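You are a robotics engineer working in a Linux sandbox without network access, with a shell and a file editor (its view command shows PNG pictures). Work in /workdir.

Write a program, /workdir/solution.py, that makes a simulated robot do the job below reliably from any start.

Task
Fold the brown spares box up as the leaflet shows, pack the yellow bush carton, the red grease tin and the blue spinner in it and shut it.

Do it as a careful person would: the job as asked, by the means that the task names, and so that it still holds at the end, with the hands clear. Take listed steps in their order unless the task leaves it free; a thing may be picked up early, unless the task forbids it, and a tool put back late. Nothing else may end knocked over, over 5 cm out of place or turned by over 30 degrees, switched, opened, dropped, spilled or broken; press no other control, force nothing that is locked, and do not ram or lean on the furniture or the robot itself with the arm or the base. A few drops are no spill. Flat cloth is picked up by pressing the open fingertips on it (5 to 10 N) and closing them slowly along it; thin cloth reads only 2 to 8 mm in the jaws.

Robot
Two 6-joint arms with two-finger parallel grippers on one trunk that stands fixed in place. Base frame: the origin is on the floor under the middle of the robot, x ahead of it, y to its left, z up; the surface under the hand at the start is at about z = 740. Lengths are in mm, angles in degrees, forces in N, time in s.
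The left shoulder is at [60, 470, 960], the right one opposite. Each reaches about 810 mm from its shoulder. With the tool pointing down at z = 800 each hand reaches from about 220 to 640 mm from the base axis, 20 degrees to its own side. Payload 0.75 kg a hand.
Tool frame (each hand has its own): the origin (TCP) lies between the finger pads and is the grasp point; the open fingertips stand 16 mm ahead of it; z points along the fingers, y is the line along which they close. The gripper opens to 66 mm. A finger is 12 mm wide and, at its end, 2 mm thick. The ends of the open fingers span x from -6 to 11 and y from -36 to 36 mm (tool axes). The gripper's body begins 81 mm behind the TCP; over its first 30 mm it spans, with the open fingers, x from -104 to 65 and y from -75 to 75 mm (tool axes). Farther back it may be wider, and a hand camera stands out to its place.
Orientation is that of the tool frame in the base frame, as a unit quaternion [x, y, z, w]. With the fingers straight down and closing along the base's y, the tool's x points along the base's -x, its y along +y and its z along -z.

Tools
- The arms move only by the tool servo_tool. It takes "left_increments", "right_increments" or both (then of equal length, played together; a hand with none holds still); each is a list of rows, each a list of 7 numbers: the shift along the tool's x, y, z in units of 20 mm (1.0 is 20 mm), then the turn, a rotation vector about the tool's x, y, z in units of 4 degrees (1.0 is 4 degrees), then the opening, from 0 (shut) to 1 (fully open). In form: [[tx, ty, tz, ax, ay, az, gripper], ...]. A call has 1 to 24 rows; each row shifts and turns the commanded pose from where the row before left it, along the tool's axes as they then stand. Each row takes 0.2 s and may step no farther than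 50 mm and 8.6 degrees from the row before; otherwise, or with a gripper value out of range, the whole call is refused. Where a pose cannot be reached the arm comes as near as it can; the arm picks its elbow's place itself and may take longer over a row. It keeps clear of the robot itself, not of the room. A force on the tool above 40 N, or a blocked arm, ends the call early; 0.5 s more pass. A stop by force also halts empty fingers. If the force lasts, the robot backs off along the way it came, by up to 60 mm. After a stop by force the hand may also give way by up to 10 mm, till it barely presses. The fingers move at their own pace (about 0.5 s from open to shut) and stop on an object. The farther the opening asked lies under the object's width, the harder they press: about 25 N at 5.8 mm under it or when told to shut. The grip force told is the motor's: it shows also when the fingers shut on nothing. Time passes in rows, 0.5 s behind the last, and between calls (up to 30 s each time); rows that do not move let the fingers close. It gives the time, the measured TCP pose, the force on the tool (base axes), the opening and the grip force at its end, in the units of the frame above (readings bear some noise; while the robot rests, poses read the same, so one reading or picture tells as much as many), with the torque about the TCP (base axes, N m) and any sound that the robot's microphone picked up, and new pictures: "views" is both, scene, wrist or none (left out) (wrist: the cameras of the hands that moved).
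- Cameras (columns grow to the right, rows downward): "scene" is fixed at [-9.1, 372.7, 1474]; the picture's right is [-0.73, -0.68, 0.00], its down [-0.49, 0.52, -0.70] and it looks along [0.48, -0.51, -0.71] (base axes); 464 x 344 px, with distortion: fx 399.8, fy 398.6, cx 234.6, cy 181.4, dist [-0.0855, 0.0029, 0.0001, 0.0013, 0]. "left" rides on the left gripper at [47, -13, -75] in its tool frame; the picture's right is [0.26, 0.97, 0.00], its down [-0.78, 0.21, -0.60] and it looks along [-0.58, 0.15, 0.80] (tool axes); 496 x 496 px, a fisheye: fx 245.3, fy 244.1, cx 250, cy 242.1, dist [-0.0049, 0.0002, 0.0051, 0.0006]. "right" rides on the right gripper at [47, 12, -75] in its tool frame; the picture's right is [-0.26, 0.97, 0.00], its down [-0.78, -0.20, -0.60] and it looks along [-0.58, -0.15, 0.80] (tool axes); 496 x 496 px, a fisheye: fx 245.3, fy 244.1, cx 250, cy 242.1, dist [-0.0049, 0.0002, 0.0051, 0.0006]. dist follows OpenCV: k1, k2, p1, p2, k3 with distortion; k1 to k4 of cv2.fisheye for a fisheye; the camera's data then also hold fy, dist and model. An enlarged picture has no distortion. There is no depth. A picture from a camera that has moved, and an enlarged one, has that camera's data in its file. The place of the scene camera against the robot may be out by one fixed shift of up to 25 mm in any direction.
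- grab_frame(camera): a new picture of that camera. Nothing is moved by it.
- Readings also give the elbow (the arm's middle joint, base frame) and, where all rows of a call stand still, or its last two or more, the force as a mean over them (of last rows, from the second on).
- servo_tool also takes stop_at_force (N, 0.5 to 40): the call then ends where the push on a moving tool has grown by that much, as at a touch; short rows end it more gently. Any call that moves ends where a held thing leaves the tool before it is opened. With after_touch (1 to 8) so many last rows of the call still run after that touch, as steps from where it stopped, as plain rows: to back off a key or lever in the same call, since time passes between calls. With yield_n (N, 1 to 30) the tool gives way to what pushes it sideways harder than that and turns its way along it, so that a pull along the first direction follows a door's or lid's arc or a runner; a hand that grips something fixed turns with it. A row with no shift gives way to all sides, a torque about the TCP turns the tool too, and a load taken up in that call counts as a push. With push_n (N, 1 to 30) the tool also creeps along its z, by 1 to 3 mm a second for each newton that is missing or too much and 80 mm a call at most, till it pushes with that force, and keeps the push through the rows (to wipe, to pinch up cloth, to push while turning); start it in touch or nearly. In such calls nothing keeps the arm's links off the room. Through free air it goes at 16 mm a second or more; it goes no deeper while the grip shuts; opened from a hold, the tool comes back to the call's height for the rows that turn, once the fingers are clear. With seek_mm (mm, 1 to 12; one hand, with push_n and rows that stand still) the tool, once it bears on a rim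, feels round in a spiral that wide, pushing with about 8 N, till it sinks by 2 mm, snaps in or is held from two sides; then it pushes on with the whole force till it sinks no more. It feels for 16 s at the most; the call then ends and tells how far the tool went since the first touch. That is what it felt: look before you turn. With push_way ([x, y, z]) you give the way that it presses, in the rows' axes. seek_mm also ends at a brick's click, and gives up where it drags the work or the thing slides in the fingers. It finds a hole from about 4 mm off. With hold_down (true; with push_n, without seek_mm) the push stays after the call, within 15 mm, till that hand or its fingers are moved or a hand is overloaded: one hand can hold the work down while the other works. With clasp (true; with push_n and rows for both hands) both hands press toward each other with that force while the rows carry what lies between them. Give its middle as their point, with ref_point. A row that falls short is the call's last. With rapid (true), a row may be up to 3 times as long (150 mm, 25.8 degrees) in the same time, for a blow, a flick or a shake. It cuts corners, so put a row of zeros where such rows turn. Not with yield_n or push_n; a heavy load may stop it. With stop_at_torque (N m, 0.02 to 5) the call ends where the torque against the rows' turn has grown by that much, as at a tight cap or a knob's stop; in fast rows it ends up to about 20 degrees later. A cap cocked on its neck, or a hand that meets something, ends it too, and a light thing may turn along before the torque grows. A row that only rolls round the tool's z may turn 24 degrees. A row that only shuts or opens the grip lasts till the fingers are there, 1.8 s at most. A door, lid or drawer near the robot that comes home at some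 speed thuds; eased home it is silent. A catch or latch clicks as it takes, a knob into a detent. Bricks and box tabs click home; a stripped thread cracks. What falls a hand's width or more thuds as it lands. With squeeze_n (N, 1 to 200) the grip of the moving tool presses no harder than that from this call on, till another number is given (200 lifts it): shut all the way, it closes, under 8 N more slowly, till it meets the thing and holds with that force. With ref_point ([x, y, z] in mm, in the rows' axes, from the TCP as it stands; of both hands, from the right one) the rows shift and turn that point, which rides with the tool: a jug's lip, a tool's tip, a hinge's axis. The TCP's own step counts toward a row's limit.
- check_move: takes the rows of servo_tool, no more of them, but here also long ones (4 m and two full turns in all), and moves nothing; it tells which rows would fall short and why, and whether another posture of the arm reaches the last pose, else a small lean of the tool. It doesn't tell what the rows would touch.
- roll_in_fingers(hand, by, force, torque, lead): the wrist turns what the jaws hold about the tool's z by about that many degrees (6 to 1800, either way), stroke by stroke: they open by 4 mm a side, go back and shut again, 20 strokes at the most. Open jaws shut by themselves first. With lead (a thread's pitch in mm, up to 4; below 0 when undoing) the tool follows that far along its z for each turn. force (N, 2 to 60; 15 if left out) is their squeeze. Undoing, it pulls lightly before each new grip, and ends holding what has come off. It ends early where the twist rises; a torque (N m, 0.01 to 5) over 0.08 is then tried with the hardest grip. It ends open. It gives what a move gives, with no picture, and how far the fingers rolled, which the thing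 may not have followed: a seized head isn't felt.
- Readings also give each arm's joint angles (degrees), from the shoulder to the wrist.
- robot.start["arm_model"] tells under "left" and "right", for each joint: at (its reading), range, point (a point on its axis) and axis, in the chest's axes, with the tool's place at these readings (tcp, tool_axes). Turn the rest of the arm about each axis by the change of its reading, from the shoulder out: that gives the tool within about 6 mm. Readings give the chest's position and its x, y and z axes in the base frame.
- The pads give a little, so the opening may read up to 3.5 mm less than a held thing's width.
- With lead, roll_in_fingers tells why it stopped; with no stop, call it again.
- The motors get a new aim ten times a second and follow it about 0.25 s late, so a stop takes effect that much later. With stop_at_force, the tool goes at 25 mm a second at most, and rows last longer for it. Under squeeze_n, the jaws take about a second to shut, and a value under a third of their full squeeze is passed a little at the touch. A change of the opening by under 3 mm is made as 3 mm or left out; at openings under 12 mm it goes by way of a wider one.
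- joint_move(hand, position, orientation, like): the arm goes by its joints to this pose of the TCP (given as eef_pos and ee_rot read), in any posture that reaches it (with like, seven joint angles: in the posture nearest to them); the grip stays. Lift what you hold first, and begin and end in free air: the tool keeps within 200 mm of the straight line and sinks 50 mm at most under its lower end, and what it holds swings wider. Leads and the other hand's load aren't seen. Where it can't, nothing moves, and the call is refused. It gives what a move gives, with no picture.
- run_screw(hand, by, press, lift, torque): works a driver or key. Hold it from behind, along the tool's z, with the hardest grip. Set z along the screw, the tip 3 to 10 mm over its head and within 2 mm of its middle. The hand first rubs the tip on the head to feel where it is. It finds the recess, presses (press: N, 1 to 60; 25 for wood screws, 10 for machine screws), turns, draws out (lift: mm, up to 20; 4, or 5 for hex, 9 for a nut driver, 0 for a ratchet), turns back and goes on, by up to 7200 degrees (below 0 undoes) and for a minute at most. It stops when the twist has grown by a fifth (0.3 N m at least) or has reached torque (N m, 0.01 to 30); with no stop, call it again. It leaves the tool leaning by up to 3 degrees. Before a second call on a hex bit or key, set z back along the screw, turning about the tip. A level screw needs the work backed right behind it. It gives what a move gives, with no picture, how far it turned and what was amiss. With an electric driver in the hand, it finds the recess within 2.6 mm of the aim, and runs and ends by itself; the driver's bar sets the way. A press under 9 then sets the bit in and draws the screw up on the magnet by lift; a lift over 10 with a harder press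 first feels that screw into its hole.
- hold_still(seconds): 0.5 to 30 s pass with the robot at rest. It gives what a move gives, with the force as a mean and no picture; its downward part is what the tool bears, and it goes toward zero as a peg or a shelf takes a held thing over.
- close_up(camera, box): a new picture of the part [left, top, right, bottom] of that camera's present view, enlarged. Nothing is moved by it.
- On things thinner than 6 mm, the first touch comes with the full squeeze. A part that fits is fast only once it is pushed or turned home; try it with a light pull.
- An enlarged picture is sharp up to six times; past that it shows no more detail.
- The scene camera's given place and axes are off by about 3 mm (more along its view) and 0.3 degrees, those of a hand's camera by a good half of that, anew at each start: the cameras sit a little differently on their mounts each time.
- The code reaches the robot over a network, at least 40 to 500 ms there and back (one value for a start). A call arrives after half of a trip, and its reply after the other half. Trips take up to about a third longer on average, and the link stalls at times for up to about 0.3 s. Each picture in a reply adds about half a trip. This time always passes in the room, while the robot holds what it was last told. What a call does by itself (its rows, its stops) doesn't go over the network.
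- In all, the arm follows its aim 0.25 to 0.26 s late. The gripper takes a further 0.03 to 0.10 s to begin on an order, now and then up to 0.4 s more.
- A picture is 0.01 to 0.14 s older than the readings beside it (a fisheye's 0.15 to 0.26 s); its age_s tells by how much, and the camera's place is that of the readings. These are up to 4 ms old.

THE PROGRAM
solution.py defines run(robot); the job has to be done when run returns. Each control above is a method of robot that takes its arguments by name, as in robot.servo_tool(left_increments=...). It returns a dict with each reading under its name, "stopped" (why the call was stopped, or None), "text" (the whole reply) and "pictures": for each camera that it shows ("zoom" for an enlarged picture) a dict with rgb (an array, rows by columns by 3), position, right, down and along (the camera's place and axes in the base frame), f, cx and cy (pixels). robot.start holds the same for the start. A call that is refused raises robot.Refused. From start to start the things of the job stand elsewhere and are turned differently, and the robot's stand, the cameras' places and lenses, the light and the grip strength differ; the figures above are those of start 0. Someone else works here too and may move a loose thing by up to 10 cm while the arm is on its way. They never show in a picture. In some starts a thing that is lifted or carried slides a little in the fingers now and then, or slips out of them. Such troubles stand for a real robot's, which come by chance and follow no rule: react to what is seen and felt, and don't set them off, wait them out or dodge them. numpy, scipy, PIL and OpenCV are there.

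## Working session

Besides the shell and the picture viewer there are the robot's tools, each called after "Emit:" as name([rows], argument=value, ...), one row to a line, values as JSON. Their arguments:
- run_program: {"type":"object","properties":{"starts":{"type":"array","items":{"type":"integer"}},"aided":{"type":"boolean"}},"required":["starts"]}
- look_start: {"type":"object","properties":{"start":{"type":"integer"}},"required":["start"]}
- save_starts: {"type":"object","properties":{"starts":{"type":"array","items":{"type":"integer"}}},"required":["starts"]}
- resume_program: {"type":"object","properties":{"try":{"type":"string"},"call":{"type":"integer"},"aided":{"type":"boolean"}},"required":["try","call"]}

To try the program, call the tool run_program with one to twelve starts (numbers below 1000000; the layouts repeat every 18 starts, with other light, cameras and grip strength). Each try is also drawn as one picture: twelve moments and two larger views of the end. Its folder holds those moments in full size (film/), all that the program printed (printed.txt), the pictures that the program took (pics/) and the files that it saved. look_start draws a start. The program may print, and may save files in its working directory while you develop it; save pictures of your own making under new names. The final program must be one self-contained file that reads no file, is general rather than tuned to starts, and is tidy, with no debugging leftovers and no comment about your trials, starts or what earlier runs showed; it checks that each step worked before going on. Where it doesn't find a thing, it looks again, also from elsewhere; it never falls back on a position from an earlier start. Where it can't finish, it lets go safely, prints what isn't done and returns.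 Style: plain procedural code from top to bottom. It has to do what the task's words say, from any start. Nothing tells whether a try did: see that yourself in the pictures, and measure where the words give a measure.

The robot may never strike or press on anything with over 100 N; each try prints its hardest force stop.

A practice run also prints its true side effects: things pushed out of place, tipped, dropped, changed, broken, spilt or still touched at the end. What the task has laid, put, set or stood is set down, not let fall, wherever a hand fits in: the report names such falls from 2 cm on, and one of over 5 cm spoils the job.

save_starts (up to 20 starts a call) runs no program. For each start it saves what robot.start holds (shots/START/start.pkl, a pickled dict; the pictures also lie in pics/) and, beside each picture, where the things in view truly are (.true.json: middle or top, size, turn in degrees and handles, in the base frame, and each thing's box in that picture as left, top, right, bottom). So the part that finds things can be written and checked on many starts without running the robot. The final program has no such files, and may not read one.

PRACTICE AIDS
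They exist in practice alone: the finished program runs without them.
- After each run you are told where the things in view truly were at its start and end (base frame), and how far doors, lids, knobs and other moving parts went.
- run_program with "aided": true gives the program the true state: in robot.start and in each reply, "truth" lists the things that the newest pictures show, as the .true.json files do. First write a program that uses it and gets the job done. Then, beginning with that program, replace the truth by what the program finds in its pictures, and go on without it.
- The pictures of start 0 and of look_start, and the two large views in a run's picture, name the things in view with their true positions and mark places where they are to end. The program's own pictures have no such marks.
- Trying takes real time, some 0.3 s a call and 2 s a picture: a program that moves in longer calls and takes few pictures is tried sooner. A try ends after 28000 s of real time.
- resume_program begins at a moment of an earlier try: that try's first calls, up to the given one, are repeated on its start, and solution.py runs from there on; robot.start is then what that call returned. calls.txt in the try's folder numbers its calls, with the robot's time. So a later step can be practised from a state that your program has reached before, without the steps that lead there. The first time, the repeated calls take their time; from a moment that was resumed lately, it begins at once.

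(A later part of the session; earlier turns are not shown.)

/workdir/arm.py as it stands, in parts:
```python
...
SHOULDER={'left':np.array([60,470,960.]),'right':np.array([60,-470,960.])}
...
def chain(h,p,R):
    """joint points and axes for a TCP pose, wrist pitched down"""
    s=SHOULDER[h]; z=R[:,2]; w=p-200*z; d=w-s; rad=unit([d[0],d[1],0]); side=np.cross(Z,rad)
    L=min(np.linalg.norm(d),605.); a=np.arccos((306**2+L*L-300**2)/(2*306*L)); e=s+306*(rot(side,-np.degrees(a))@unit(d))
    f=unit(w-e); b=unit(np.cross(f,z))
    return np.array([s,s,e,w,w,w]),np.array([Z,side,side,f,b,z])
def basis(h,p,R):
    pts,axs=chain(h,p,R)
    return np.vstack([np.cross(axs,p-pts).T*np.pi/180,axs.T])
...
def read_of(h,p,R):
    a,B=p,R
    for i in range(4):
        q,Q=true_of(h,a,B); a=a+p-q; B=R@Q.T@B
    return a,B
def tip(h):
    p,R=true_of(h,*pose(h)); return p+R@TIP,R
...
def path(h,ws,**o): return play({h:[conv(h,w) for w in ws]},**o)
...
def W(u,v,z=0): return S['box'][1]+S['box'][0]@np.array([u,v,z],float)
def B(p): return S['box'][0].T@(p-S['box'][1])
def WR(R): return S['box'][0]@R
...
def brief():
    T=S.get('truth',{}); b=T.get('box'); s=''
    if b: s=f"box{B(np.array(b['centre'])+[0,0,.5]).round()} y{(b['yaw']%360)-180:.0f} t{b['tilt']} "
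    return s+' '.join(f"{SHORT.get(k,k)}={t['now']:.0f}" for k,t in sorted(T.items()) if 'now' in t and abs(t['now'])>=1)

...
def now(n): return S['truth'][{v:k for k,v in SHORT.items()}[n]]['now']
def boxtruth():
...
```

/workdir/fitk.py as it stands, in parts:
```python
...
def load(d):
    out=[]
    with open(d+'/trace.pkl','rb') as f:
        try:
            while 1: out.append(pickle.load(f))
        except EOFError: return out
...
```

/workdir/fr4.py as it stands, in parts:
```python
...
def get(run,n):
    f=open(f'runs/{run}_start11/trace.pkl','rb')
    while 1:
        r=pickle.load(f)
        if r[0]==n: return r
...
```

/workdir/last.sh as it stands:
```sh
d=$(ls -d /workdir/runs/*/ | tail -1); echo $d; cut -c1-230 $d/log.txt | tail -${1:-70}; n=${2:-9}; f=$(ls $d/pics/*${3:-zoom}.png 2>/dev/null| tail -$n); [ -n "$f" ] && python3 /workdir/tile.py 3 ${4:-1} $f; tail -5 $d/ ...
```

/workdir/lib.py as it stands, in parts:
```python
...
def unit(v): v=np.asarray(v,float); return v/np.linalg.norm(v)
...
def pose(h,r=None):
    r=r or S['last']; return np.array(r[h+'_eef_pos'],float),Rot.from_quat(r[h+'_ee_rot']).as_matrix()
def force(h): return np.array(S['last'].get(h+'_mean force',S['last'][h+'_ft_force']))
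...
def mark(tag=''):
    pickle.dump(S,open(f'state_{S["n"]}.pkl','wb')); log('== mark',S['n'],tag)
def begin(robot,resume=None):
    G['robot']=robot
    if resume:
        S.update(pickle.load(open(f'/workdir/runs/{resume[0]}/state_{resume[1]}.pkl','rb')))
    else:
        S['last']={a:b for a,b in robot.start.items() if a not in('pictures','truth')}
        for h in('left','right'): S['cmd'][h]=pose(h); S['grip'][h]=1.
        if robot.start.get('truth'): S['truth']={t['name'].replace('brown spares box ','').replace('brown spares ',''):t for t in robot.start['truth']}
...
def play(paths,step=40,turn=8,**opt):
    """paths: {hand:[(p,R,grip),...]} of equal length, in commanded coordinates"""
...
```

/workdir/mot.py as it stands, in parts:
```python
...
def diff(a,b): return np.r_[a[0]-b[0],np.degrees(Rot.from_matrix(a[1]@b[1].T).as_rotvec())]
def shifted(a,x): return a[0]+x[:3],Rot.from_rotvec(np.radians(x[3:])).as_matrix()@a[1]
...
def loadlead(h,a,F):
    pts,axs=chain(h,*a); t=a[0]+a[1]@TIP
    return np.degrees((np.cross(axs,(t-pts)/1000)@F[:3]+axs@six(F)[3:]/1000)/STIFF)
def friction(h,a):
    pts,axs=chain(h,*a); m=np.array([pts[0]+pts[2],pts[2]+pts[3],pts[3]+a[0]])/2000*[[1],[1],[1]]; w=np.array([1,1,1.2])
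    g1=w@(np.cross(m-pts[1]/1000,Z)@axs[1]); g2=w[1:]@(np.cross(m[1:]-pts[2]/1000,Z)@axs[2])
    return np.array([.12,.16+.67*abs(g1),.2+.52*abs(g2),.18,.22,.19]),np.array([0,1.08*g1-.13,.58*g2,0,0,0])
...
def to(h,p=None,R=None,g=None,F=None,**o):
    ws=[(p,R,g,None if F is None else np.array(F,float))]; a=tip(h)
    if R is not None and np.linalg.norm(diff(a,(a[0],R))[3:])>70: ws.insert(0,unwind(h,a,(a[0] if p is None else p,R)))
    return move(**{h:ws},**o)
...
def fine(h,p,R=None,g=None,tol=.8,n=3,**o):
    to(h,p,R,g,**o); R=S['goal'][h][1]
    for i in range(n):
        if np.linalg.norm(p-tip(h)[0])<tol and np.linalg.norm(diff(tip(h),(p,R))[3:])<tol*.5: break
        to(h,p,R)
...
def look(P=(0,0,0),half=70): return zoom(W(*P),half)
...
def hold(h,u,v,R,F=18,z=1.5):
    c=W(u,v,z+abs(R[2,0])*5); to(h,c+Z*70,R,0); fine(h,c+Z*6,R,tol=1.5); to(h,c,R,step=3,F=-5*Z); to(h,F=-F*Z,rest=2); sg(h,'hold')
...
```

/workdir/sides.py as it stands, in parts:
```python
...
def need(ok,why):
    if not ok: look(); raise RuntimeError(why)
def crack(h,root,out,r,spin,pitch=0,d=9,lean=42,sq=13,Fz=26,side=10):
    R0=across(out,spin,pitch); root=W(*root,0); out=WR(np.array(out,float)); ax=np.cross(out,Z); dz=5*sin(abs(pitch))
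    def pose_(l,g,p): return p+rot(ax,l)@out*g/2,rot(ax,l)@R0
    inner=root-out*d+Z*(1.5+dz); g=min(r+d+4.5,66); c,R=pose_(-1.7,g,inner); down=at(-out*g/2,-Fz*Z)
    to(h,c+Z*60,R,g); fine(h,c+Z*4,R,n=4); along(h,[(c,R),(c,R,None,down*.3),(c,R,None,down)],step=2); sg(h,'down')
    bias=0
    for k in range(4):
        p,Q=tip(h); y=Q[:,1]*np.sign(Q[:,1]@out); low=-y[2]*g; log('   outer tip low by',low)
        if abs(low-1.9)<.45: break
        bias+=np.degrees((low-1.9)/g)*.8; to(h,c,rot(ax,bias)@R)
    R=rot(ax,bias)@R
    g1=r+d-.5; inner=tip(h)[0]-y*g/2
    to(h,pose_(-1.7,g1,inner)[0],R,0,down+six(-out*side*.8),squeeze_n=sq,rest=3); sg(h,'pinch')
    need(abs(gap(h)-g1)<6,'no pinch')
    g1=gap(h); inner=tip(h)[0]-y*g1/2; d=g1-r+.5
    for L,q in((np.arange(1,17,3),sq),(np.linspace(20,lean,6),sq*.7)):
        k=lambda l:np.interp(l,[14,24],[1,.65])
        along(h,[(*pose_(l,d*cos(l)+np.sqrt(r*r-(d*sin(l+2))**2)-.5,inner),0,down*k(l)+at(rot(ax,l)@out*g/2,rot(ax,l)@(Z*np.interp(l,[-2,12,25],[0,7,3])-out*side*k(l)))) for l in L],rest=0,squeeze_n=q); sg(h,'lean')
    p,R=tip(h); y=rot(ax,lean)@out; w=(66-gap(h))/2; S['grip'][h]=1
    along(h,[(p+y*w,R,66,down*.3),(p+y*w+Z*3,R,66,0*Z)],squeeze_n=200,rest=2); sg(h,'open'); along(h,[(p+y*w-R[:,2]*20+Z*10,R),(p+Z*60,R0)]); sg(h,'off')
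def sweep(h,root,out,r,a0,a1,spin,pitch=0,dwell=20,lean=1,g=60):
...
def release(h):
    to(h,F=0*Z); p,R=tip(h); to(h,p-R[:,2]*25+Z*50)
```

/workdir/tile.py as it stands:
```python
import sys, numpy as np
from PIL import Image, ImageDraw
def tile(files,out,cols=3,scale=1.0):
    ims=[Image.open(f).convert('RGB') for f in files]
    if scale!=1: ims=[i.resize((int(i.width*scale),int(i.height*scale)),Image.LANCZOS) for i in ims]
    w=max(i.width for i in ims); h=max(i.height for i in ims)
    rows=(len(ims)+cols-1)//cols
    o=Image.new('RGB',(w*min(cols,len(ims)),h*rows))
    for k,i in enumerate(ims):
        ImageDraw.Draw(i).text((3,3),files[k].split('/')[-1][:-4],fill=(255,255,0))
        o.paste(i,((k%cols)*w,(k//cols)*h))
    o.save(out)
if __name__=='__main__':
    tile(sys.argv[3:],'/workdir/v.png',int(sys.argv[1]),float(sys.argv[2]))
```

```bash
cd /workdir; cat fr3.py fr4.py; cat > fr5.py <<'E'
import sys,glob,pickle
from mot import *
def tr(d):
    o=[]; f=open(d+'/trace.pkl','rb')
    while 1:
        try: o.append(pickle.load(f))
        except EOFError: return o
np.set_printoptions(precision=2,suppress=True,linewidth=200)
D=[]
for d in sorted(glob.glob('runs/03[0-9]_*')):
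  try: T=tr(d)
  except: continue
  for n,ps,cmd,last in T:
    for h in ps:
        a=pose(h,last); pts,axs=chain(h,*a); F=np.array(last.get(h+'_mean force',last[h+'_ft_force'])); M=np.array(last[h+'_torque'])
        tau=-(np.cross(axs,(a[0]-pts)/1000)@F+axs@M); lead=np.linalg.solve(basis(h,*a),diff(cmd[h],a)); b,sag=friction(h,a)
        D.append((lead,sag,tau,b))
        if d.endswith('037_start11'): print(n,h[0],'lead',lead-sag,'tau',tau,'F',F.round())
L,Sg,T,Bd=map(np.array,zip(*D))
for j in range(6):
    A=np.c_[np.radians(L[:,j]),np.radians(Sg[:,j]),np.ones(len(L))]; w=np.ones(len(L))
    for it in range(10):
        c=np.linalg.lstsq(A*w[:,None],T[:,j]*w,rcond=None)[0]; r=T[:,j]-A@c; w=1/(1+(r/(2*np.median(abs(r))))**2)
    print(j,c,'mad',np.median(abs(r)),'band Nm',np.radians(Bd[:,j].mean())*c[0])
E
python3 fr5.py
```

```text
from stage import *
import glob,sys
np.set_printoptions(precision=2)
S.update(pickle.load(open('/workdir/runs/015_start11/state_25.pkl','rb')))
f=open(sys.argv[1]+'/trace.pkl','rb'); L=[]
while 1:
    try: L.append(pickle.load(f))
    except EOFError: break
h='right'; prev=None
for n,ps,cmd,last in L:
    a=pose(h,last); J=basis(h,*a)
    if prev is not None and h in ps and n>int(sys.argv[2]) and n<int(sys.argv[3]):
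        e=np.linalg.solve(J,diff(cmd[h],a)); dq=np.linalg.solve(J,diff(a,prev)); b,sag=friction(h,a)
        print(n,'dq',dq[1:5],'lead',e[1:5],'model',(sag+np.sign(dq)*b)[1:5],'L',np.linalg.norm(a[0]-200*a[1][:,2]-SHOULDER[h]).round(),np.array(last[h+'_joint angles'])[[1,3]])
    prev=a
from sides import *
np.set_printoptions(precision=2)
S.update(pickle.load(open('/workdir/runs/015_start11/state_25.pkl','rb')))
def get(run,n):
    f=open(f'runs/{run}_start11/trace.pkl','rb')
    while 1:
        r=pickle.load(f)
        if r[0]==n: return r
for run,n,h,F in(('035',138,'right',at(X*32,-26*Z)),('035',171,'right',at(-X*32,-26*Z)),('035',173,'right',at(-X*32,-26*Z)),('035',164,'left',-20*Z),('033',135,'left',-20*Z),('034',137,'right',-24*Z),('034',155,'right',-24*Z),('032',139,'right',at(X*32,-22*Z))):
    _,ps,cmd,last=get(run,n); a=pose(h,last); e=np.linalg.solve(basis(h,*a),diff(cmd[h],a)); b,sag=friction(h,a)
    print(run,n,h[0],'lead',e-sag,'ff',loadlead(h,a,six(F)),'q',np.array(last[h+'_joint angles'])[[0,1,3,4,5,6]].round(),joints(h,*a).round(),'F',last[h+'_ft_force'],'T',last[h+'_torque'])
165 r lead [-0.21  1.35 -0.81  0.21  0.21 -0.46] tau [-0.65 -1.09 -4.04  0.42 -2.73  0.01] F [-12. -10.   1.]
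166 r lead [-0.22  1.21 -0.62  0.24  0.24 -0.7 ] tau [-1.82 -1.32 -4.3   0.09 -3.2  -0.02] F [-15. -10.   1.]
167 r lead [-0.1   0.83 -0.06  0.24 -0.69 -0.5 ] tau [-1.26 -0.54 -3.5   0.22 -3.07  0.04] F [-12.  -8.   4.]
168 r lead [ 0.01 -0.53  0.34  0.21 -0.1  -0.73] tau [ 1.36  0.51  4.06 -0.2   3.21 -0.  ] F [15. 11. -5.]
169 r lead [-0.21 -1.    0.14  0.08 -0.31 -0.43] tau [ 0.01 -3.6  -1.45  0.24  0.41 -0.03] F [ 1.  1. -7.]
170 r lead [-0.06 -0.89  0.36 -0.2  -0.26  0.21] tau [ 1.36 -0.23  4.28 -0.17  3.72  0.02] F [18. 13. -7.]
171 r lead [ 0.17  0.12 -0.46 -0.2   0.24 -0.07] tau [ 1.29  0.47  2.85 -0.11  2.19 -0.06] F [11.  7. -3.]
172 r lead [-0.04  2.87  1.04 -1.56 -0.06 -1.41] tau [ 0.4  10.8   5.57 -1.53  0.19 -0.37] F [ 0. -0. 19.]
173 r lead [ 1.74  1.41  1.88 -0.16  0.7  -0.76] tau [ 2.78  7.87  8.65 -0.73  4.16 -0.03] F [19. 11.  7.]
174 r lead [ 2.97  1.24  1.57 -0.19  0.56 -0.36] tau [ 4.57  7.44  8.42  0.14  3.72 -0.11] F [18.  6.  8.]
175 r lead [ 0.42  1.31  0.71 -4.65  0.27  3.99] tau [ 1.08  2.38  1.14  0.01 -0.38 -0.06] F [ 1. -2.  4.]
176 r lead [-0.14 -0.61 -0.11 -1.86 -0.25  1.72] tau [ 0.21 -2.74 -0.68 -0.11  0.24 -0.06] F [ 3.  2. -6.]
177 r lead [-0.11  0.96 -0.07  0.18 -0.52 -0.16] tau [-1.48 -0.57 -3.74  0.22 -2.62  0.08] F [-13.  -9.   2.]
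0 [73.44  0.    0.21] mad 0.342033071294353 band Nm 0.15382230426656845
1 [  55.79 -133.91   -2.22] mad 1.5445535119830556 band Nm 0.881396112657034
2 [ 233.27 -326.49   -0.59] mad 1.5726489619881505 band Nm 1.7509795265655224
3 [0.94 0.   0.04] mad 0.16314399457268497 band Nm 0.002942761877968786
4 [-10.73   0.    -0.45] mad 1.6917412984023996 band Nm -0.04119294147195856
5 [-0.01  0.    0.02] mad 0.048546410838443174 band Nm -3.4459913955400514e-05
```

```bash
cd /workdir; cat > solution.py <<'E'
import sys; sys.path.insert(0,'/workdir')
from sides import *
np.set_printoptions(precision=2)
def rep(h,tag):
    last=S['last']; a=pose(h); pts,axs=chain(h,*a); F=np.array(last.get(h+'_mean force',last[h+'_ft_force'])); M=np.array(last[h+'_torque'])
    tau=-(np.cross(axs,(a[0]-pts)/1000)@F+axs@M); lead=np.linalg.solve(basis(h,*a),diff(S['cmd'][h],a))
    log(tag,B(tip(h)[0]).round(1),'lead',lead,'tau',tau,'F',F.round(),M.round(1))
@guarded
def run(robot):
    begin(robot,('030_start11',131)); h='right'; G['strict']=0
    for R,u in((WR(rot(X,22)@rot(Z,90)@DOWN),70),(WR(rot(X,-20)@rot(Y,20)@DOWN),-60)):
        c=W(u,-50,1.5); to(h,c+Z*60,R,0); fine(h,c+Z*5,R); to(h,c,R,step=2); rep(h,'touch'); c0=S['cmd'][h]; a=pose(h)
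        for F in(5,10,15,20,25,30,35,40,30,20,10):
            play({h:[(*shifted(c0,basis(h,*a)@loadlead(h,a,-F*Z)),0)]*3}); rep(h,F)
            if G['r']['stopped']: break
        to(h,c+Z*60,F=0*Z)
E
```

```text
(no output)
```

Emit:
resume_program(try="030_start11", call=131, aided=true)

```text
start 11: the program ran to its end; ended at 336 s after 36 calls; force stops 0; side effects: none; picture: runs/038_start11/film.png
truly, at the start (base frame, mm): brown spares box middle [402.0, -103.0, 749.0], turned -180.0 degrees; yellow bush carton middle [435.0, 186.0, 758.0], turned -17.0 degrees; brown spares box inside top [402.0, -105.0, 751.0], turned -180.0 degrees; red grease tin middle [329.0, 254.0, 755.0], turned -84.0 degrees; blue spinner middle [360.0, 171.0, 758.0], turned -111.0 degrees; brown spares box right side middle [295.0, -103.0, 749.0], turned to -0.0 degrees (shut 90.0, open 0.0); black work board middle [402.0, -150.0, 744.0], turned -90.0 degrees; brown spares box right front ear middle [295.0, 9.0, 749.0], turned to -0.0 degrees (shut 90.0, open 0.0); brown spares box front wall middle [402.0, 9.0, 749.0], turned to -0.0 degrees (shut 90.0, open 0.0); brown spares box right back ear middle [295.0, -215.0, 749.0], turned to 0.0 degrees (shut 90.0, open 0.0); brown spares box back wall middle [402.0, -216.0, 749.0], turned to -0.0 degrees (shut 90.0, open 0.0); brown spares box wall top middle [402.0, 38.0, 749.0], turned to 0.0 degrees (shut 90.0, open 0.0); brown spares box left side middle [509.0, -103.0, 749.0], turned to -0.0 degrees (shut 90.0, open 0.0); brown spares box inner wall middle [402.0, 66.0, 749.0], turned to 0.0 degrees (shut 90.0, open 0.0); brown spares box left front ear middle [509.0, 9.0, 749.0], turned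 to -0.0 degrees (shut 90.0, open 0.0); purple plug middle [493.0, 341.0, 746.0], turned 90.0 degrees
truly, at the end (base frame, mm): brown spares box middle [393.0, -7.0, 749.0], turned 179.0 degrees; yellow bush carton middle [296.0, 446.0, 750.0], turned -90.0 degrees; brown spares box inside top [393.0, -9.0, 751.0], turned 179.0 degrees; red grease tin middle [299.0, 371.0, 750.0], turned -81.0 degrees; blue spinner middle [298.0, 288.0, 750.0], turned -110.0 degrees; brown spares box right side middle [286.0, -5.0, 750.0], turned to 0.0 degrees (shut 90.0, open 0.0); brown spares box back wall middle [391.0, -119.0, 749.0], turned to 0.0 degrees (shut 90.0, open 0.0); brown spares box right back ear middle [284.0, -117.0, 750.0], turned to 0.0 degrees (shut 90.0, open 0.0); black work board middle [402.0, -150.0, 744.0], turned -90.0 degrees; brown spares box left side middle [500.0, -8.0, 750.0], turned to 0.0 degrees (shut 90.0, open 0.0); brown spares box front wall middle [394.0, 105.0, 749.0], turned to 0.0 degrees (shut 90.0, open 0.0); brown spares box right front ear middle [287.0, 107.0, 750.0], turned to 0.0 degrees (shut 90.0, open 0.0); brown spares box left back ear middle [498.0, -120.0, 750.0], turned to 0.0 degrees (shut 90.0, open 0.0); brown spares box lid middle [390.0, -226.0, 750.0], turned to 0.0 degrees (shut 90.0, open 0.0); brown spares box right lid wing middle [293.0, -228.0, 750.0], turned to -0.0 degrees (shut 90.0, open 0.0); brown spares box wall top middle [395.0, 134.0, 750.0], turned to 0.0 degrees (shut 90.0, open 0.0)
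truly, parts that move: brown spares box right side turns from 90 (shut) to 0 (open) degrees: -0 at the start, -0 to -0 on the way, 0 at the end; brown spares box right front ear turns from 90 (shut) to 0 (open) degrees: -0 at the start, -0 to -0 on the way, 0 at the end; brown spares box front wall turns from 90 (shut) to 0 (open) degrees: -0 at the start, -0 to -0 on the way, 0 at the end; brown spares box right back ear turns from 90 (shut) to 0 (open) degrees: 0 at the start, 0 to 0 on the way, 0 at the end; brown spares box back wall turns from 90 (shut) to 0 (open) degrees: -0 at the start, -0 to -0 on the way, 0 at the end; brown spares box wall top turns from 90 (shut) to 0 (open) degrees: 0 at the start, 0 to 0 on the way, 0 at the end; brown spares box left side turns from 90 (shut) to 0 (open) degrees: -0 at the start, -0 to -0 on the way, 0 at the end; brown spares box inner wall turns from 90 (shut) to 0 (open) degrees: 0 at the start, 0 to 0 on the way, 0 at the end
```

```bash
cd /workdir; ./last.sh 40
```

```text
/workdir/runs/038_start11/
touch [ 70.2 -49.1   4.3] lead [-0.03 -0.25 -0.7   0.19 -0.59 -0.44] tau [-1.46 -0.61 -3.55  0.16 -2.69  0.04] F [-11.  -8.   4.] [-0.2  0.2  0.1]
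5 [ 70.9 -48.5   3.7] lead [-0.11  0.02 -0.37  0.1  -0.12 -0.51] tau [-0.07  2.85  0.07 -0.04 -0.91  0.04] F [-4. -4.  7.] [-0.  0.  0.]
10 [ 71.  -48.4   3.7] lead [-0.1   0.39 -0.16 -0.32  0.12 -0.08] tau [ 0.04  4.9   2.37 -0.29  0.06  0.05] F [-1. -1.  9.] [-0.1  0.   0.1]
15 [ 71.  -48.4   3.5] lead [-0.18  0.78  0.08 -0.31  0.39 -0.33] tau [-0.1   6.66  2.92 -0.6  -0.3  -0.02] F [-1. -2. 13.] [-0.1  0.3  0.1]
20 [ 71.1 -48.4   3.4] lead [-0.28  1.05  0.61 -0.11  0.27 -0.82] tau [-0.18  7.92  3.1  -0.68 -0.17 -0.09] F [-4. -3. 15.] [ 0.2 -0.2 -0.2]
25 [ 71.1 -48.6   3.4] lead [-0.27  1.42  0.89 -0.4   0.38 -0.74] tau [-0.38 10.45  4.53 -0.79  0.02  0.02] F [-4. -3. 19.] [ 0.1 -0.3 -0.1]
30 [ 71.1 -48.5   3.3] lead [-0.26  1.77  1.16 -0.74  0.53 -0.62] tau [-0.03 12.57  7.11 -1.19  0.88 -0.08] F [ 1.  2. 22.] [-0.1  0.2  0. ]
35 [ 71.2 -48.5   3.4] lead [-0.24  2.11  1.49 -1.05  0.6  -0.45] tau [-0.29 14.87  7.71 -1.46  0.8  -0.13] F [-2. -0. 26.] [ 0.1 -0.1 -0.2]
40 [ 71.1 -48.6   3.4] lead [-0.33  2.52  1.73 -1.01  0.82 -0.65] tau [-0.45 15.82  7.95 -1.47  0.79 -0.08] F [-3. -1. 28.] [ 0.2 -0.3 -0.2]
30 [ 71.  -48.6   3.4] lead [-0.29  1.66  1.49 -0.43  0.07 -0.55] tau [-0.57 11.99  5.84 -0.95  0.18  0.06] F [-2. -1. 22.] [-0.2  0.   0.1]
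20 [ 71.  -48.6   3.5] lead [-0.2   0.94  0.88 -0.23 -0.15 -0.19] tau [ 0.42 10.71  6.92 -0.79  1.33  0.09] F [ 5.  3. 17.] [-0.3  0.2  0.2]
10 [ 71.1 -48.6   3.7] lead [ 0.    0.18  0.31 -0.37 -0.55 -0.11] tau [ 0.36  6.75  4.39 -0.49  0.79  0.05] F [ 3.  2. 11.] [-0.3  0.2  0.2]
touch [-60.9 -48.6   3.8] lead [ 0.02  0.04 -0.18 -0.11 -0.07 -0.3 ] tau [ 0.86  7.57  6.14 -0.1   2.55  0.04] F [13. 16.  8.] [-0.3  0.2  0.1]
5 [-61.  -48.5   3.7] lead [ 0.03  0.84 -0.94 -0.29  0.24 -0.32] tau [ 0.53  8.88  6.51 -0.25  2.06 -0.07] F [11. 15. 11.] [-0.3  0.2  0. ]
10 [-61.  -48.5   3.7] lead [ 0.04  1.55 -1.5  -0.46  0.42 -0.23] tau [ 0.52  9.73  6.44 -0.33  1.33 -0.01] F [10. 13. 14.] [-0.3  0.2  0. ]
15 [-61.  -48.6   3.6] lead [ 0.05  1.9  -1.41 -0.61  0.06 -0.21] tau [-0.26  7.94  2.25 -0.44 -2.5  -0.01] F [-4. -5. 18.] [ 0.2 -0.1 -0. ]
   >> 159 right hand out of reach, approached as far as the arm can: row 1 (row 1: joint 2 at its end (1 is at the shoulder); short by 5.0 mm and 0.0 degrees)
20 [-61.  -48.6   3.6] lead [ 0.05  2.23 -1.26 -0.76 -0.33 -0.19] tau [ 0.18  7.38  0.91 -0.2  -3.84  0.06] F [ -7. -11.  19.] [ 0.2 -0.1  0. ]
25 [-60.9 -48.5   3.4] lead [ 0.02  2.57 -1.14 -0.83 -0.64 -0.19] tau [ 0.13 12.24  6.47 -0.59 -0.39 -0.01] F [ 6.  9. 21.] [-0.4  0.3  0. ]
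30 [-60.9 -48.5   3.4] lead [-0.14  3.46 -1.99 -0.58 -0.24 -0.37] tau [ 0.13 14.42  7.69 -0.69 -0.4   0.03] F [ 7. 10. 25.] [-0.4  0.4  0. ]
35 [-60.8 -48.4   3.3] lead [-0.12  3.86 -1.97 -0.78 -0.48 -0.31] tau [ 0.35 16.42  8.37 -0.6  -0.91 -0.03] F [ 7.  9. 29.] [-0.5  0.3  0. ]
40 [-60.7 -48.3   3.1] lead [-0.16  4.52 -2.43 -0.81 -0.35 -0.27] tau [ 0.27 19.12  9.94 -0.72 -0.82 -0.04] F [ 9. 12. 33.] [-0.5  0.3  0. ]
30 [-60.8 -48.4   3.3] lead [-0.16  3.62 -2.25 -0.53  0.02 -0.24] tau [-0.29 10.49  1.97 -0.51 -4.57 -0.  ] F [ -8. -11.  26.] [ 0.1 -0.  -0. ]
20 [-60.8 -48.4   3.5] lead [-0.1   2.37 -1.46 -0.38 -0.09 -0.32] tau [-0.13  7.61  0.93 -0.14 -3.94 -0.08] F [ -8. -11.  20.] [ 0.1 -0.3 -0. ]
10 [-60.9 -48.4   3.7] lead [-0.08  1.67 -1.67 -0.17  0.57 -0.34] tau [ 0.05  6.02  2.79 -0.04 -0.47 -0.02] F [ 1.  1. 11.] [ 0.1 -0.3  0. ]
```

```bash
cd /workdir; sed -i 's/STIFF=np.array(.*/STIFF=np.array([70,275,227,78,37,10.4])/' mot.py; cat > solution.py <<'E'
import sys; sys.path.insert(0,'/workdir')
from sides import *
np.set_printoptions(precision=2)
def rep(h,tag,a0):
    last=S['last']; a=pose(h); pts,axs=chain(h,*a); F=np.array(last.get(h+'_mean force',last[h+'_ft_force'])); M=np.array(last[h+'_torque'])
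    tau=-(np.cross(axs,(a[0]-pts)/1000)@F+axs@M); lead=np.linalg.solve(basis(h,*a),diff(S['cmd'][h],a))
    log(tag,B(tip(h)[0]).round(1),'dq',np.linalg.solve(basis(h,*a),diff(a,a0)).round(1),'lead',lead.round(1),'tau',tau[:3].round(1),'F',F.round(),brief())
@guarded
def run(robot):
    begin(robot,('030_start11',131)); h='right'; G['strict']=0
    R=WR(rot(X,12)@rot(Z,90)@DOWN); c=W(0,-50,1.5); rad=unit((c-SHOULDER[h])*[1,1,0]); tan=np.cross(Z,rad)
    to(h,c+Z*60,R,0); fine(h,c+Z*5,R); to(h,c,R,step=2); c0=S['cmd'][h]; a=pose(h); rep(h,'touch',a)
    for F in[(0,0,-10),(0,0,-20),(0,0,-26),(0,4,-26),(0,8,-26),(0,0,-26),(0,-4,-26),(0,-8,-26),(0,0,-26),(4,0,-26),(8,0,-26),(0,0,-26),(-4,0,-26),(-8,0,-26),(0,0,-26),(0,10,-26),(0,12,-26),(0,14,-26),(0,16,-26),(0,18,-26),(0,22,-26)]:
        play({h:[(*shifted(c0,basis(h,*a)@loadlead(h,a,F[0]*rad+F[1]*tan+F[2]*Z)),0)]*3}); rep(h,F,a)
        if G['r']['stopped']: break
E
```

```text
(no output)
```

Emit:
resume_program(try="030_start11", call=131, aided=true)

```text
start 11: the program ran to its end; ended at 302 s after 17 calls; force stops 1, the hardest at 47 N; side effects: spares box is still touched; picture: runs/039_start11/film.png
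truly, at the start (base frame, mm): brown spares box middle [402.0, -103.0, 749.0], turned -180.0 degrees; yellow bush carton middle [435.0, 186.0, 758.0], turned -17.0 degrees; brown spares box inside top [402.0, -105.0, 751.0], turned -180.0 degrees; red grease tin middle [329.0, 254.0, 755.0], turned -84.0 degrees; blue spinner middle [360.0, 171.0, 758.0], turned -111.0 degrees; brown spares box right side middle [295.0, -103.0, 749.0], turned to -0.0 degrees (shut 90.0, open 0.0); black work board middle [402.0, -150.0, 744.0], turned -90.0 degrees; brown spares box right front ear middle [295.0, 9.0, 749.0], turned to -0.0 degrees (shut 90.0, open 0.0); brown spares box front wall middle [402.0, 9.0, 749.0], turned to -0.0 degrees (shut 90.0, open 0.0); brown spares box right back ear middle [295.0, -215.0, 749.0], turned to 0.0 degrees (shut 90.0, open 0.0); brown spares box back wall middle [402.0, -216.0, 749.0], turned to -0.0 degrees (shut 90.0, open 0.0); brown spares box wall top middle [402.0, 38.0, 749.0], turned to 0.0 degrees (shut 90.0, open 0.0); brown spares box left side middle [509.0, -103.0, 749.0], turned to -0.0 degrees (shut 90.0, open 0.0); brown spares box inner wall middle [402.0, 66.0, 749.0], turned to 0.0 degrees (shut 90.0, open 0.0); brown spares box left front ear middle [509.0, 9.0, 749.0], turned to -0.0 degrees (shut 90.0, open 0.0); purple plug middle [493.0, 341.0, 746.0], turned 90.0 degrees
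truly, at the end (base frame, mm): brown spares box middle [393.0, -7.0, 749.0], turned 179.0 degrees; yellow bush carton middle [296.0, 446.0, 750.0], turned -90.0 degrees; brown spares box inside top [393.0, -8.0, 751.0], turned 179.0 degrees; red grease tin middle [299.0, 371.0, 750.0], turned -81.0 degrees; blue spinner middle [298.0, 288.0, 750.0], turned -110.0 degrees; brown spares box back wall middle [391.0, -119.0, 749.0], turned to -0.0 degrees (shut 90.0, open 0.0); black work board middle [402.0, -150.0, 744.0], turned -90.0 degrees; brown spares box left side middle [500.0, -8.0, 750.0], turned to 0.0 degrees (shut 90.0, open 0.0); brown spares box right side middle [286.0, -5.0, 750.0], turned to 0.0 degrees (shut 90.0, open 0.0); brown spares box left back ear middle [498.0, -120.0, 750.0], turned to 0.0 degrees (shut 90.0, open 0.0); brown spares box right back ear middle [284.0, -117.0, 750.0], turned to 0.0 degrees (shut 90.0, open 0.0); brown spares box front wall middle [395.0, 106.0, 750.0], turned to 0.0 degrees (shut 90.0, open 0.0); brown spares box lid middle [390.0, -226.0, 750.0], turned to 0.0 degrees (shut 90.0, open 0.0); brown spares box wall top middle [395.0, 134.0, 750.0], turned to 0.0 degrees (shut 90.0, open 0.0); brown spares box left front ear middle [502.0, 104.0, 750.0], turned to 0.0 degrees (shut 90.0, open 0.0); brown spares box right front ear middle [288.0, 107.0, 750.0], turned to 0.0 degrees (shut 90.0, open 0.0)
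truly, parts that move: brown spares box right side turns from 90 (shut) to 0 (open) degrees: -0 at the start, -0 to -0 on the way, 0 at the end; brown spares box right front ear turns from 90 (shut) to 0 (open) degrees: -0 at the start, -0 to -0 on the way, 0 at the end; brown spares box front wall turns from 90 (shut) to 0 (open) degrees: -0 at the start, -0 to -0 on the way, 0 at the end; brown spares box right back ear turns from 90 (shut) to 0 (open) degrees: 0 at the start, 0 to 0 on the way, 0 at the end; brown spares box back wall turns from 90 (shut) to 0 (open) degrees: -0 at the start, -0 to -0 on the way, -0 at the end; brown spares box wall top turns from 90 (shut) to 0 (open) degrees: 0 at the start, 0 to 0 on the way, 0 at the end; brown spares box left side turns from 90 (shut) to 0 (open) degrees: -0 at the start, -0 to -0 on the way, 0 at the end; brown spares box inner wall turns from 90 (shut) to 0 (open) degrees: 0 at the start, 0 to 0 on the way, 0 at the end
```

```bash
cd /workdir; ./last.sh 40
```

```text
/workdir/runs/039_start11/
touch [ -0.8 -50.2   3.2] dq [-0. -0. -0. -0.  0. -0.] lead [-0.2 -0.1 -0.2 -0.1 -0.1 -0.5] tau [-0.8  2.  -0.3] F [-4. -3.  6.] box[-0. -0.  0.] y-1 t0 
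(0, 0, -10) [ -0.8 -50.2   2.8] dq [ 0.   0.  -0.  -0.1 -0.  -0. ] lead [-0.2  1.   0.5 -0.1  0.3 -0.5] tau [-0.1  7.1  3.6] F [-1. -0. 14.] box[-0. -0.  0.] y-1 t0 
(0, 0, -20) [ -0.9 -50.3   2.7] dq [-0.   0.1 -0.1  0.   0.1 -0.3] lead [-0.2  2.   1.3 -0.5  0.6 -0.2] tau [-0.3 11.5  5.7] F [-2. -1. 22.] box[-0. -0.  0.] y-1 t0 
(0, 0, -26) [ -1.  -50.3   2.9] dq [-0.   0.1 -0.2 -0.   0.4 -0.4] lead [-0.2  2.7  1.9 -0.5  0.7 -0.1] tau [-0.6 14.8  7. ] F [-3. -2. 29.] box[-0. -0.  0.] y-1 t0 
(0, 4, -26) [ -1.2 -50.4   3. ] dq [ 0.   0.2 -0.3 -0.   0.5 -0.3] lead [ 1.5  2.7  2.  -0.   0.8 -0.1] tau [ 1.5 14.6  6.6] F [-1. -5. 28.] box[-0. -0.  0.] y-1 t0 
(0, 8, -26) [ -1.4 -50.2   3.1] dq [ 0.   0.2 -0.5 -0.1  0.7 -0.2] lead [ 3.2  2.6  2.1  0.5  0.8 -0.2] tau [ 4.  16.2  8.6] F [ 6. -5. 30.] box[-0. -0.  0.] y-1 t0 
(0, 0, -26) [ -1.5 -50.5   2.9] dq [ 0.   0.3 -0.5 -0.1  0.9 -0.3] lead [-0.2  2.6  2.1 -0.5  0.2 -0.3] tau [-0.1 15.8  7. ] F [-3. -4. 31.] box[-0. -0.  0.] y-1 t0 
(0, -4, -26) [ -1.4 -50.6   2.8] dq [-0.   0.3 -0.5 -0.1  0.8 -0.3] lead [-1.9  2.5  2.1 -0.9 -0.1 -0.3] tau [-2.2 17.6  9.1] F [-3.  3. 34.] box[-0. -0.  0.] y-1 t0 
(0, -8, -26) [ -1.3 -50.8   2.7] dq [-0.   0.3 -0.5 -0.1  0.8 -0.3] lead [-3.6  2.5  2.1 -1.4 -0.3 -0.3] tau [-4.9 15.4  5.5] F [-13.  -2.  32.] box[-0. -0.  0.] y-1 t0 
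(0, 0, -26) [ -1.4 -50.6   2.9] dq [-0.   0.3 -0.5 -0.1  0.9 -0.3] lead [-0.2  2.6  2.1 -0.5  0.2 -0.2] tau [-0.4 16.9  8.7] F [-2. -0. 32.] box[-0. -0.  0.] y-1 t0 
(4, 0, -26) [ -1.2 -50.5   2.8] dq [-0.   0.3 -0.6 -0.1  0.9 -0.3] lead [-0.2  2.3  1.8 -0.4 -1.1 -0.3] tau [-0.2 17.7  8.4] F [-2. -2. 35.] box[-0. -0.  0.] y-1 t0 
   >> 148 stopped in row 3 (right hand): the force on the tool passed its limit at 47 N (the readings are from after the stop); the commanded pose is now the measured one
(8, 0, -26) [ -0.7 -49.7   3.3] dq [ 0.   0.2 -0.4 -0.   0.5 -0.2] lead [-0. -0. -0. -0.  0. -0.] tau [ 0.5 19.1  7.5] F [-5. -8. 39.] box[-0. -0.  0.] y-1 t0 
```

```bash
cd /workdir; sed -i 's/STIFF=np.array(.*/STIFF=np.array([75,280,215,78,37,10.4])/' mot.py; sed -i 's/sq=13,Fz=26,side=10/sq=13,Fz=21,side=6/' sides.py; cat > solution.py <<'E'
import sys; sys.path.insert(0,'/workdir')
from sides import *
@guarded
def run(robot):
    begin(robot,('030_start11',131))
    hold('left',45,50,WR(rot(X,-35)@DOWN),18); mark()
    crack('right',(-81.5,-45),-X,50.8,-90,pitch=8); mark(); need(now('sN')>10,'flat'); boxtruth()
    sweep('right',(-81.5,-45),-X,50.8,now('sN'),147,-90,pitch=8); look(); mark()
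    to('right',W(0,-150,150)); release('left'); boxtruth()
    hold('left',-35,50,WR(rot(X,-30)@DOWN),18); mark()
    crack('right',(81.5,-55),X,50.8,90,pitch=22); mark(); need(now('sF')>10,'flat'); boxtruth()
    sweep('right',(81.5,-55),X,50.8,now('sF'),147,90,pitch=22); look(); mark()
E
```

```text
(no output)
```

Emit:
resume_program(try="030_start11", call=131, aided=true)

```text
start 11: the program ran to its end; ended at 383 s after 46 calls; force stops 1, the hardest at 40 N; side effects: none; picture: runs/040_start11/film.png
truly, at the start (base frame, mm): brown spares box middle [402.0, -103.0, 749.0], turned -180.0 degrees; yellow bush carton middle [435.0, 186.0, 758.0], turned -17.0 degrees; brown spares box inside top [402.0, -105.0, 751.0], turned -180.0 degrees; red grease tin middle [329.0, 254.0, 755.0], turned -84.0 degrees; blue spinner middle [360.0, 171.0, 758.0], turned -111.0 degrees; brown spares box right side middle [295.0, -103.0, 749.0], turned to -0.0 degrees (shut 90.0, open 0.0); black work board middle [402.0, -150.0, 744.0], turned -90.0 degrees; brown spares box right front ear middle [295.0, 9.0, 749.0], turned to -0.0 degrees (shut 90.0, open 0.0); brown spares box front wall middle [402.0, 9.0, 749.0], turned to -0.0 degrees (shut 90.0, open 0.0); brown spares box right back ear middle [295.0, -215.0, 749.0], turned to 0.0 degrees (shut 90.0, open 0.0); brown spares box back wall middle [402.0, -216.0, 749.0], turned to -0.0 degrees (shut 90.0, open 0.0); brown spares box wall top middle [402.0, 38.0, 749.0], turned to 0.0 degrees (shut 90.0, open 0.0); brown spares box left side middle [509.0, -103.0, 749.0], turned to -0.0 degrees (shut 90.0, open 0.0); brown spares box inner wall middle [402.0, 66.0, 749.0], turned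 to 0.0 degrees (shut 90.0, open 0.0); brown spares box left front ear middle [509.0, 9.0, 749.0], turned to -0.0 degrees (shut 90.0, open 0.0); purple plug middle [493.0, 341.0, 746.0], turned 90.0 degrees
truly, at the end (base frame, mm): brown spares box middle [391.0, -9.0, 749.0], turned 177.0 degrees; yellow bush carton middle [296.0, 446.0, 750.0], turned -90.0 degrees; brown spares box inside top [391.0, -11.0, 751.0], turned 177.0 degrees; red grease tin middle [299.0, 371.0, 750.0], turned -81.0 degrees; blue spinner middle [298.0, 288.0, 750.0], turned -110.0 degrees; brown spares box left back ear middle [492.0, -127.0, 750.0], turned to 0.0 degrees (shut 90.0, open 0.0); brown spares box left side middle [498.0, -16.0, 750.0], turned to 0.4 degrees (shut 90.0, open 0.0); brown spares box front wall middle [398.0, 103.0, 750.0], turned to 0.1 degrees (shut 90.0, open 0.0); brown spares box right side middle [308.0, -5.0, 775.0], turned to 86.8 degrees (shut 90.0, open 0.0); brown spares box right front ear middle [309.0, 107.0, 775.0], turned to -12.1 degrees (shut 90.0, open 0.0); brown spares box wall top middle [399.0, 131.0, 750.0], turned to 0.0 degrees (shut 90.0, open 0.0); brown spares box inner wall middle [401.0, 160.0, 750.0], turned to -0.0 degrees (shut 90.0, open 0.0); brown spares box back wall middle [385.0, -122.0, 749.0], turned to -0.0 degrees (shut 90.0, open 0.0); black work board middle [403.0, -151.0, 744.0], turned -90.0 degrees; brown spares box left front ear middle [505.0, 97.0, 750.0], turned to 0.0 degrees (shut 90.0, open 0.0); brown spares box left lid wing middle [475.0, -237.0, 750.0], turned to 0.0 degrees (shut 90.0, open 0.0)
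truly, parts that move: brown spares box right side turns from 90 (shut) to 0 (open) degrees: -0 at the start, -0 to 145.7 on the way, 86.8 at the end; brown spares box right front ear turns from 90 (shut) to 0 (open) degrees: -0 at the start, -26.6 to -0 on the way, -12.1 at the end; brown spares box front wall turns from 90 (shut) to 0 (open) degrees: -0 at the start, -0 to 0.1 on the way, 0.1 at the end; brown spares box right back ear turns from 90 (shut) to 0 (open) degrees: 0 at the start, -26.5 to 0 on the way, -12.1 at the end; brown spares box back wall turns from 90 (shut) to 0 (open) degrees: -0 at the start, -0 to -0 on the way, -0 at the end; brown spares box wall top turns from 90 (shut) to 0 (open) degrees: 0 at the start, 0 to 0 on the way, 0 at the end; brown spares box left side turns from 90 (shut) to 0 (open) degrees: -0 at the start, -0 to 0.7 on the way, 0.4 at the end; brown spares box inner wall turns from 90 (shut) to 0 (open) degrees: 0 at the start, 0 to 0 on the way, -0 at the end
```

```bash
cd /workdir; ./last.sh 60
```

```text
/workdir/runs/040_start11/
136 hold l [45.2 50.9  2.5] err [ 0.2  0.1 -0.1] [ 0.   0.1 -0.1] F [-6.  7. 25.] g 0.0 18.4 | box[-0. -0.  0.] y-1 t0 
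== mark 136 
140 down r [-105.   -47.     1.5] err [-0.3 -2.   0.2] [-0.5 -0.   0.8] F [ 3.  6. 21.] g 66.0 0.0 | box[-0. -0.  0.] y-1 t0 
   outer tip low by 1.9662899820482358
141 pinch r [-102.5  -47.9    1.3] err [-0.1 -1.3 -0.2] [-0.4  0.   1. ] F [-6. -3. 24.] g 60.9 12.5 | box[-0. -0.  0.] y-1 t0 
142 lean r [-100.6  -47.7   10.6] err [ 0.6 -0.3 -0. ] [ 0.2 -0.3  1. ] F [-10.  -7.  21.] g 59.6 11.9 | box[-0. -0.  0.] y-1 t0 sN=21
143 lean r [-82.  -47.8  12.5] err [11.5 -0.4 -9. ] [-0.4 -1.2 -2.6] F [-9. -6. 10.] g 26.6 0.1 | box[-0. -0.  0.] y-1 t0 sN=15
144 open r [-95.8 -45.3  30.3] err [0.9 2.5 1.6] [-0.2 -0.2 -0. ] F [11. 11. -7.] g 66.0 0.2 | box[ 1. -0.  0.] y-1 t0 sN=15
145 off r [-83.1 -46.2  74.7] err [-1.1  1.7  2.2] [ 0.2  0.  -0. ] F [ 8. 12. -4.] g 66.0 0.2 | box[ 1. -0.  0.] y-1 t0 sN=15
== mark 145 
150 beside r [-108.   -45.     2.5] err [-1.2 -0.  -0.4] [-0.   0.2 -0.2] F [2. 4. 2.] g 60.0 0.1 | box[0. 0. 0.] y-1 t0 sN=15
152 fold r [-90.4 -42.8  24. ] err [-3.   2.2 -1.9] [ 0.1 -0.   1. ] F [-8. -4. -7.] g 61.6 4.3 | box[0. 0. 0.] y-1 t0 sN=40
153 fold r [-63.9 -42.8  41.5] err [1.1 2.2 1.8] [ 0.4 -0.1  0.3] F [-11. -12.   1.] g 60.7 2.4 | box[0. 0. 0.] y-1 t0 sN=77
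154 fold r [-35.2 -43.3  39.9] err [0.6 1.7 1.3] [ 0.4  0.  -0.5] F [-11. -10.   4.] g 60.6 1.1 | box[0. 0. 0.] y-1 t0 sN=114
155 fold r [-19.9 -42.6  28.8] err [-1.4  2.4  4.1] [0.1 0.2 0.4] F [-11. -11.  12.] g 60.8 2.2 | box[ 0. -1.  0.] y-1 t0 eNB=-11 eNF=-11 sN=140
156 fold r [-18.6 -43.1  27. ] err [-0.2  1.9  2.4] [ 0.3 -0.1 -0.1] F [-1.  2. 12.] g 60.7 1.5 | box[ 0. -1.  0.] y-1 t0 eNB=-19 eNF=-19 sN=144
157 held r [-17.1 -43.5  25.8] err [1.3 1.5 1.2] [ 0.3 -0.2 -0.7] F [-2.  0. 11.] g 60.4 0.5 | box[ 1. -1.  0.] y-1 t0 eNB=-26 eNF=-27 sN=146
158 off r [-69.1 -43.5  86. ] err [0.1 1.5 2.8] [-0.   0.1 -0.1] F [ 2.  1. -6.] g 60.0 0.0 | box[ 1. -1.  0.] y-1 t0 eNB=-12 eNF=-12 sN=87
== mark 159 
168 hold l [-36.5  51.5   2.1] err [ 0.1  0.2 -0.1] [-0.   0.   0.1] F [-2.  3. 25.] g 0.0 18.5 | box[-0. -0.  0.] y-1 t0 eNB=-12 eNF=-12 sN=87
== mark 168 
174 down r [104.2 -55.4   1.9] err [-0.5 -0.4 -0.5] [-0.   0.5 -0.3] F [-9. -7. 26.] g 62.8 0.1 | box[-0. -0.  0.] y-1 t0 eNF=-12 sN=87
   outer tip low by 2.415691784706577
   outer tip low by 1.5268614656480743
176 pinch r [101.4 -57.2   3.1] err [ 0.2 -1.6  0.5] [-0.3 -0.3  1.3] F [17.  9.  8.] g 56.2 11.5 | box[-0. -1.  0.] y-1 t0 eNF=-12 sN=87
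   >> 177 stopped in row 4 (left hand): the force on the tool passed its limit at 40 N (the readings are from after the stop); the commanded pose is now the measured one
EXC RuntimeError('fault') ['run:11', 'crack:21', 'along:50', 'move:40', 'play:61']
```

```bash
cd /workdir; cat > solution.py <<'E'
import sys; sys.path.insert(0,'/workdir')
from sides import *
np.set_printoptions(precision=2)
@guarded
def run(robot):
    begin(robot,('030_start11',131)); h='right'; G['strict']=0
    R=WR(rot(X,15)@rot(Z,90)@DOWN); c=W(40,-50,1.5); rad=unit((c-SHOULDER[h])*[1,1,0]); tan=np.cross(Z,rad)
    to(h,c+Z*60,R,0); fine(h,c+Z*5,R); to(h,c,R,step=2); t0,R0=tip(h); log(friction(h,pose(h)))
    for dz,F in((15,0),(0,8),(0,14),(0,20)):
        for l in(0,4,0,-4,0,4,0):
            Q=rot(tan,l)@R0; a=read_of(h,t0+Z*dz-Q@TIP,Q); w=(*shifted(a,basis(h,*a)@(friction(h,a)[1]+loadlead(h,a,-F*Z))),0)
            play({h:[w]*3},turn=1,step=4)
            if l==0: log(F,B(tip(h)[0]).round(1),'dq',np.linalg.solve(basis(h,*a),diff(pose(h),a)),'F',force(h).round(),brief())
            if G['r']['stopped']: return
E
```

```text
(no output)
```

Emit:
resume_program(try="030_start11", call=131, aided=true)

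```text
start 11: the program ran to its end; ended at 345 s after 33 calls; force stops 0; side effects: spares box is still touched; picture: runs/041_start11/film.png
truly, at the start (base frame, mm): brown spares box middle [402.0, -103.0, 749.0], turned -180.0 degrees; yellow bush carton middle [435.0, 186.0, 758.0], turned -17.0 degrees; brown spares box inside top [402.0, -105.0, 751.0], turned -180.0 degrees; red grease tin middle [329.0, 254.0, 755.0], turned -84.0 degrees; blue spinner middle [360.0, 171.0, 758.0], turned -111.0 degrees; brown spares box right side middle [295.0, -103.0, 749.0], turned to -0.0 degrees (shut 90.0, open 0.0); black work board middle [402.0, -150.0, 744.0], turned -90.0 degrees; brown spares box right front ear middle [295.0, 9.0, 749.0], turned to -0.0 degrees (shut 90.0, open 0.0); brown spares box front wall middle [402.0, 9.0, 749.0], turned to -0.0 degrees (shut 90.0, open 0.0); brown spares box right back ear middle [295.0, -215.0, 749.0], turned to 0.0 degrees (shut 90.0, open 0.0); brown spares box back wall middle [402.0, -216.0, 749.0], turned to -0.0 degrees (shut 90.0, open 0.0); brown spares box wall top middle [402.0, 38.0, 749.0], turned to 0.0 degrees (shut 90.0, open 0.0); brown spares box left side middle [509.0, -103.0, 749.0], turned to -0.0 degrees (shut 90.0, open 0.0); brown spares box inner wall middle [402.0, 66.0, 749.0], turned to 0.0 degrees (shut 90.0, open 0.0); brown spares box left front ear middle [509.0, 9.0, 749.0], turned to -0.0 degrees (shut 90.0, open 0.0); purple plug middle [493.0, 341.0, 746.0], turned 90.0 degrees
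truly, at the end (base frame, mm): brown spares box middle [393.0, -7.0, 749.0], turned 179.0 degrees; yellow bush carton middle [296.0, 446.0, 750.0], turned -90.0 degrees; brown spares box inside top [393.0, -8.0, 751.0], turned 179.0 degrees; red grease tin middle [299.0, 371.0, 750.0], turned -81.0 degrees; blue spinner middle [298.0, 288.0, 750.0], turned -110.0 degrees; brown spares box back wall middle [391.0, -119.0, 749.0], turned to 0.0 degrees (shut 90.0, open 0.0); brown spares box left side middle [500.0, -8.0, 749.0], turned to 0.0 degrees (shut 90.0, open 0.0); brown spares box left back ear middle [498.0, -120.0, 749.0], turned to 0.0 degrees (shut 90.0, open 0.0); black work board middle [402.0, -150.0, 744.0], turned -90.0 degrees; brown spares box right side middle [286.0, -5.0, 749.0], turned to 0.0 degrees (shut 90.0, open 0.0); brown spares box right back ear middle [284.0, -117.0, 749.0], turned to 0.0 degrees (shut 90.0, open 0.0); brown spares box front wall middle [394.0, 105.0, 749.0], turned to -0.0 degrees (shut 90.0, open 0.0); brown spares box lid middle [390.0, -226.0, 749.0], turned to 0.0 degrees (shut 90.0, open 0.0); brown spares box left front ear middle [501.0, 104.0, 749.0], turned to 0.0 degrees (shut 90.0, open 0.0); brown spares box left lid wing middle [486.0, -231.0, 749.0], turned to 0.0 degrees (shut 90.0, open 0.0); brown spares box wall top middle [395.0, 134.0, 749.0], turned to 0.0 degrees (shut 90.0, open 0.0)
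truly, parts that move: brown spares box right side turns from 90 (shut) to 0 (open) degrees: -0 at the start, -0 to -0 on the way, 0 at the end; brown spares box right front ear turns from 90 (shut) to 0 (open) degrees: -0 at the start, -0 to -0 on the way, 0 at the end; brown spares box front wall turns from 90 (shut) to 0 (open) degrees: -0 at the start, -0 to -0 on the way, -0 at the end; brown spares box right back ear turns from 90 (shut) to 0 (open) degrees: 0 at the start, 0 to 0 on the way, 0 at the end; brown spares box back wall turns from 90 (shut) to 0 (open) degrees: -0 at the start, -0 to -0 on the way, 0 at the end; brown spares box wall top turns from 90 (shut) to 0 (open) degrees: 0 at the start, 0 to 0 on the way, 0 at the end; brown spares box left side turns from 90 (shut) to 0 (open) degrees: -0 at the start, -0 to -0 on the way, 0 at the end; brown spares box inner wall turns from 90 (shut) to 0 (open) degrees: 0 at the start, 0 to 0 on the way, 0 at the end
```

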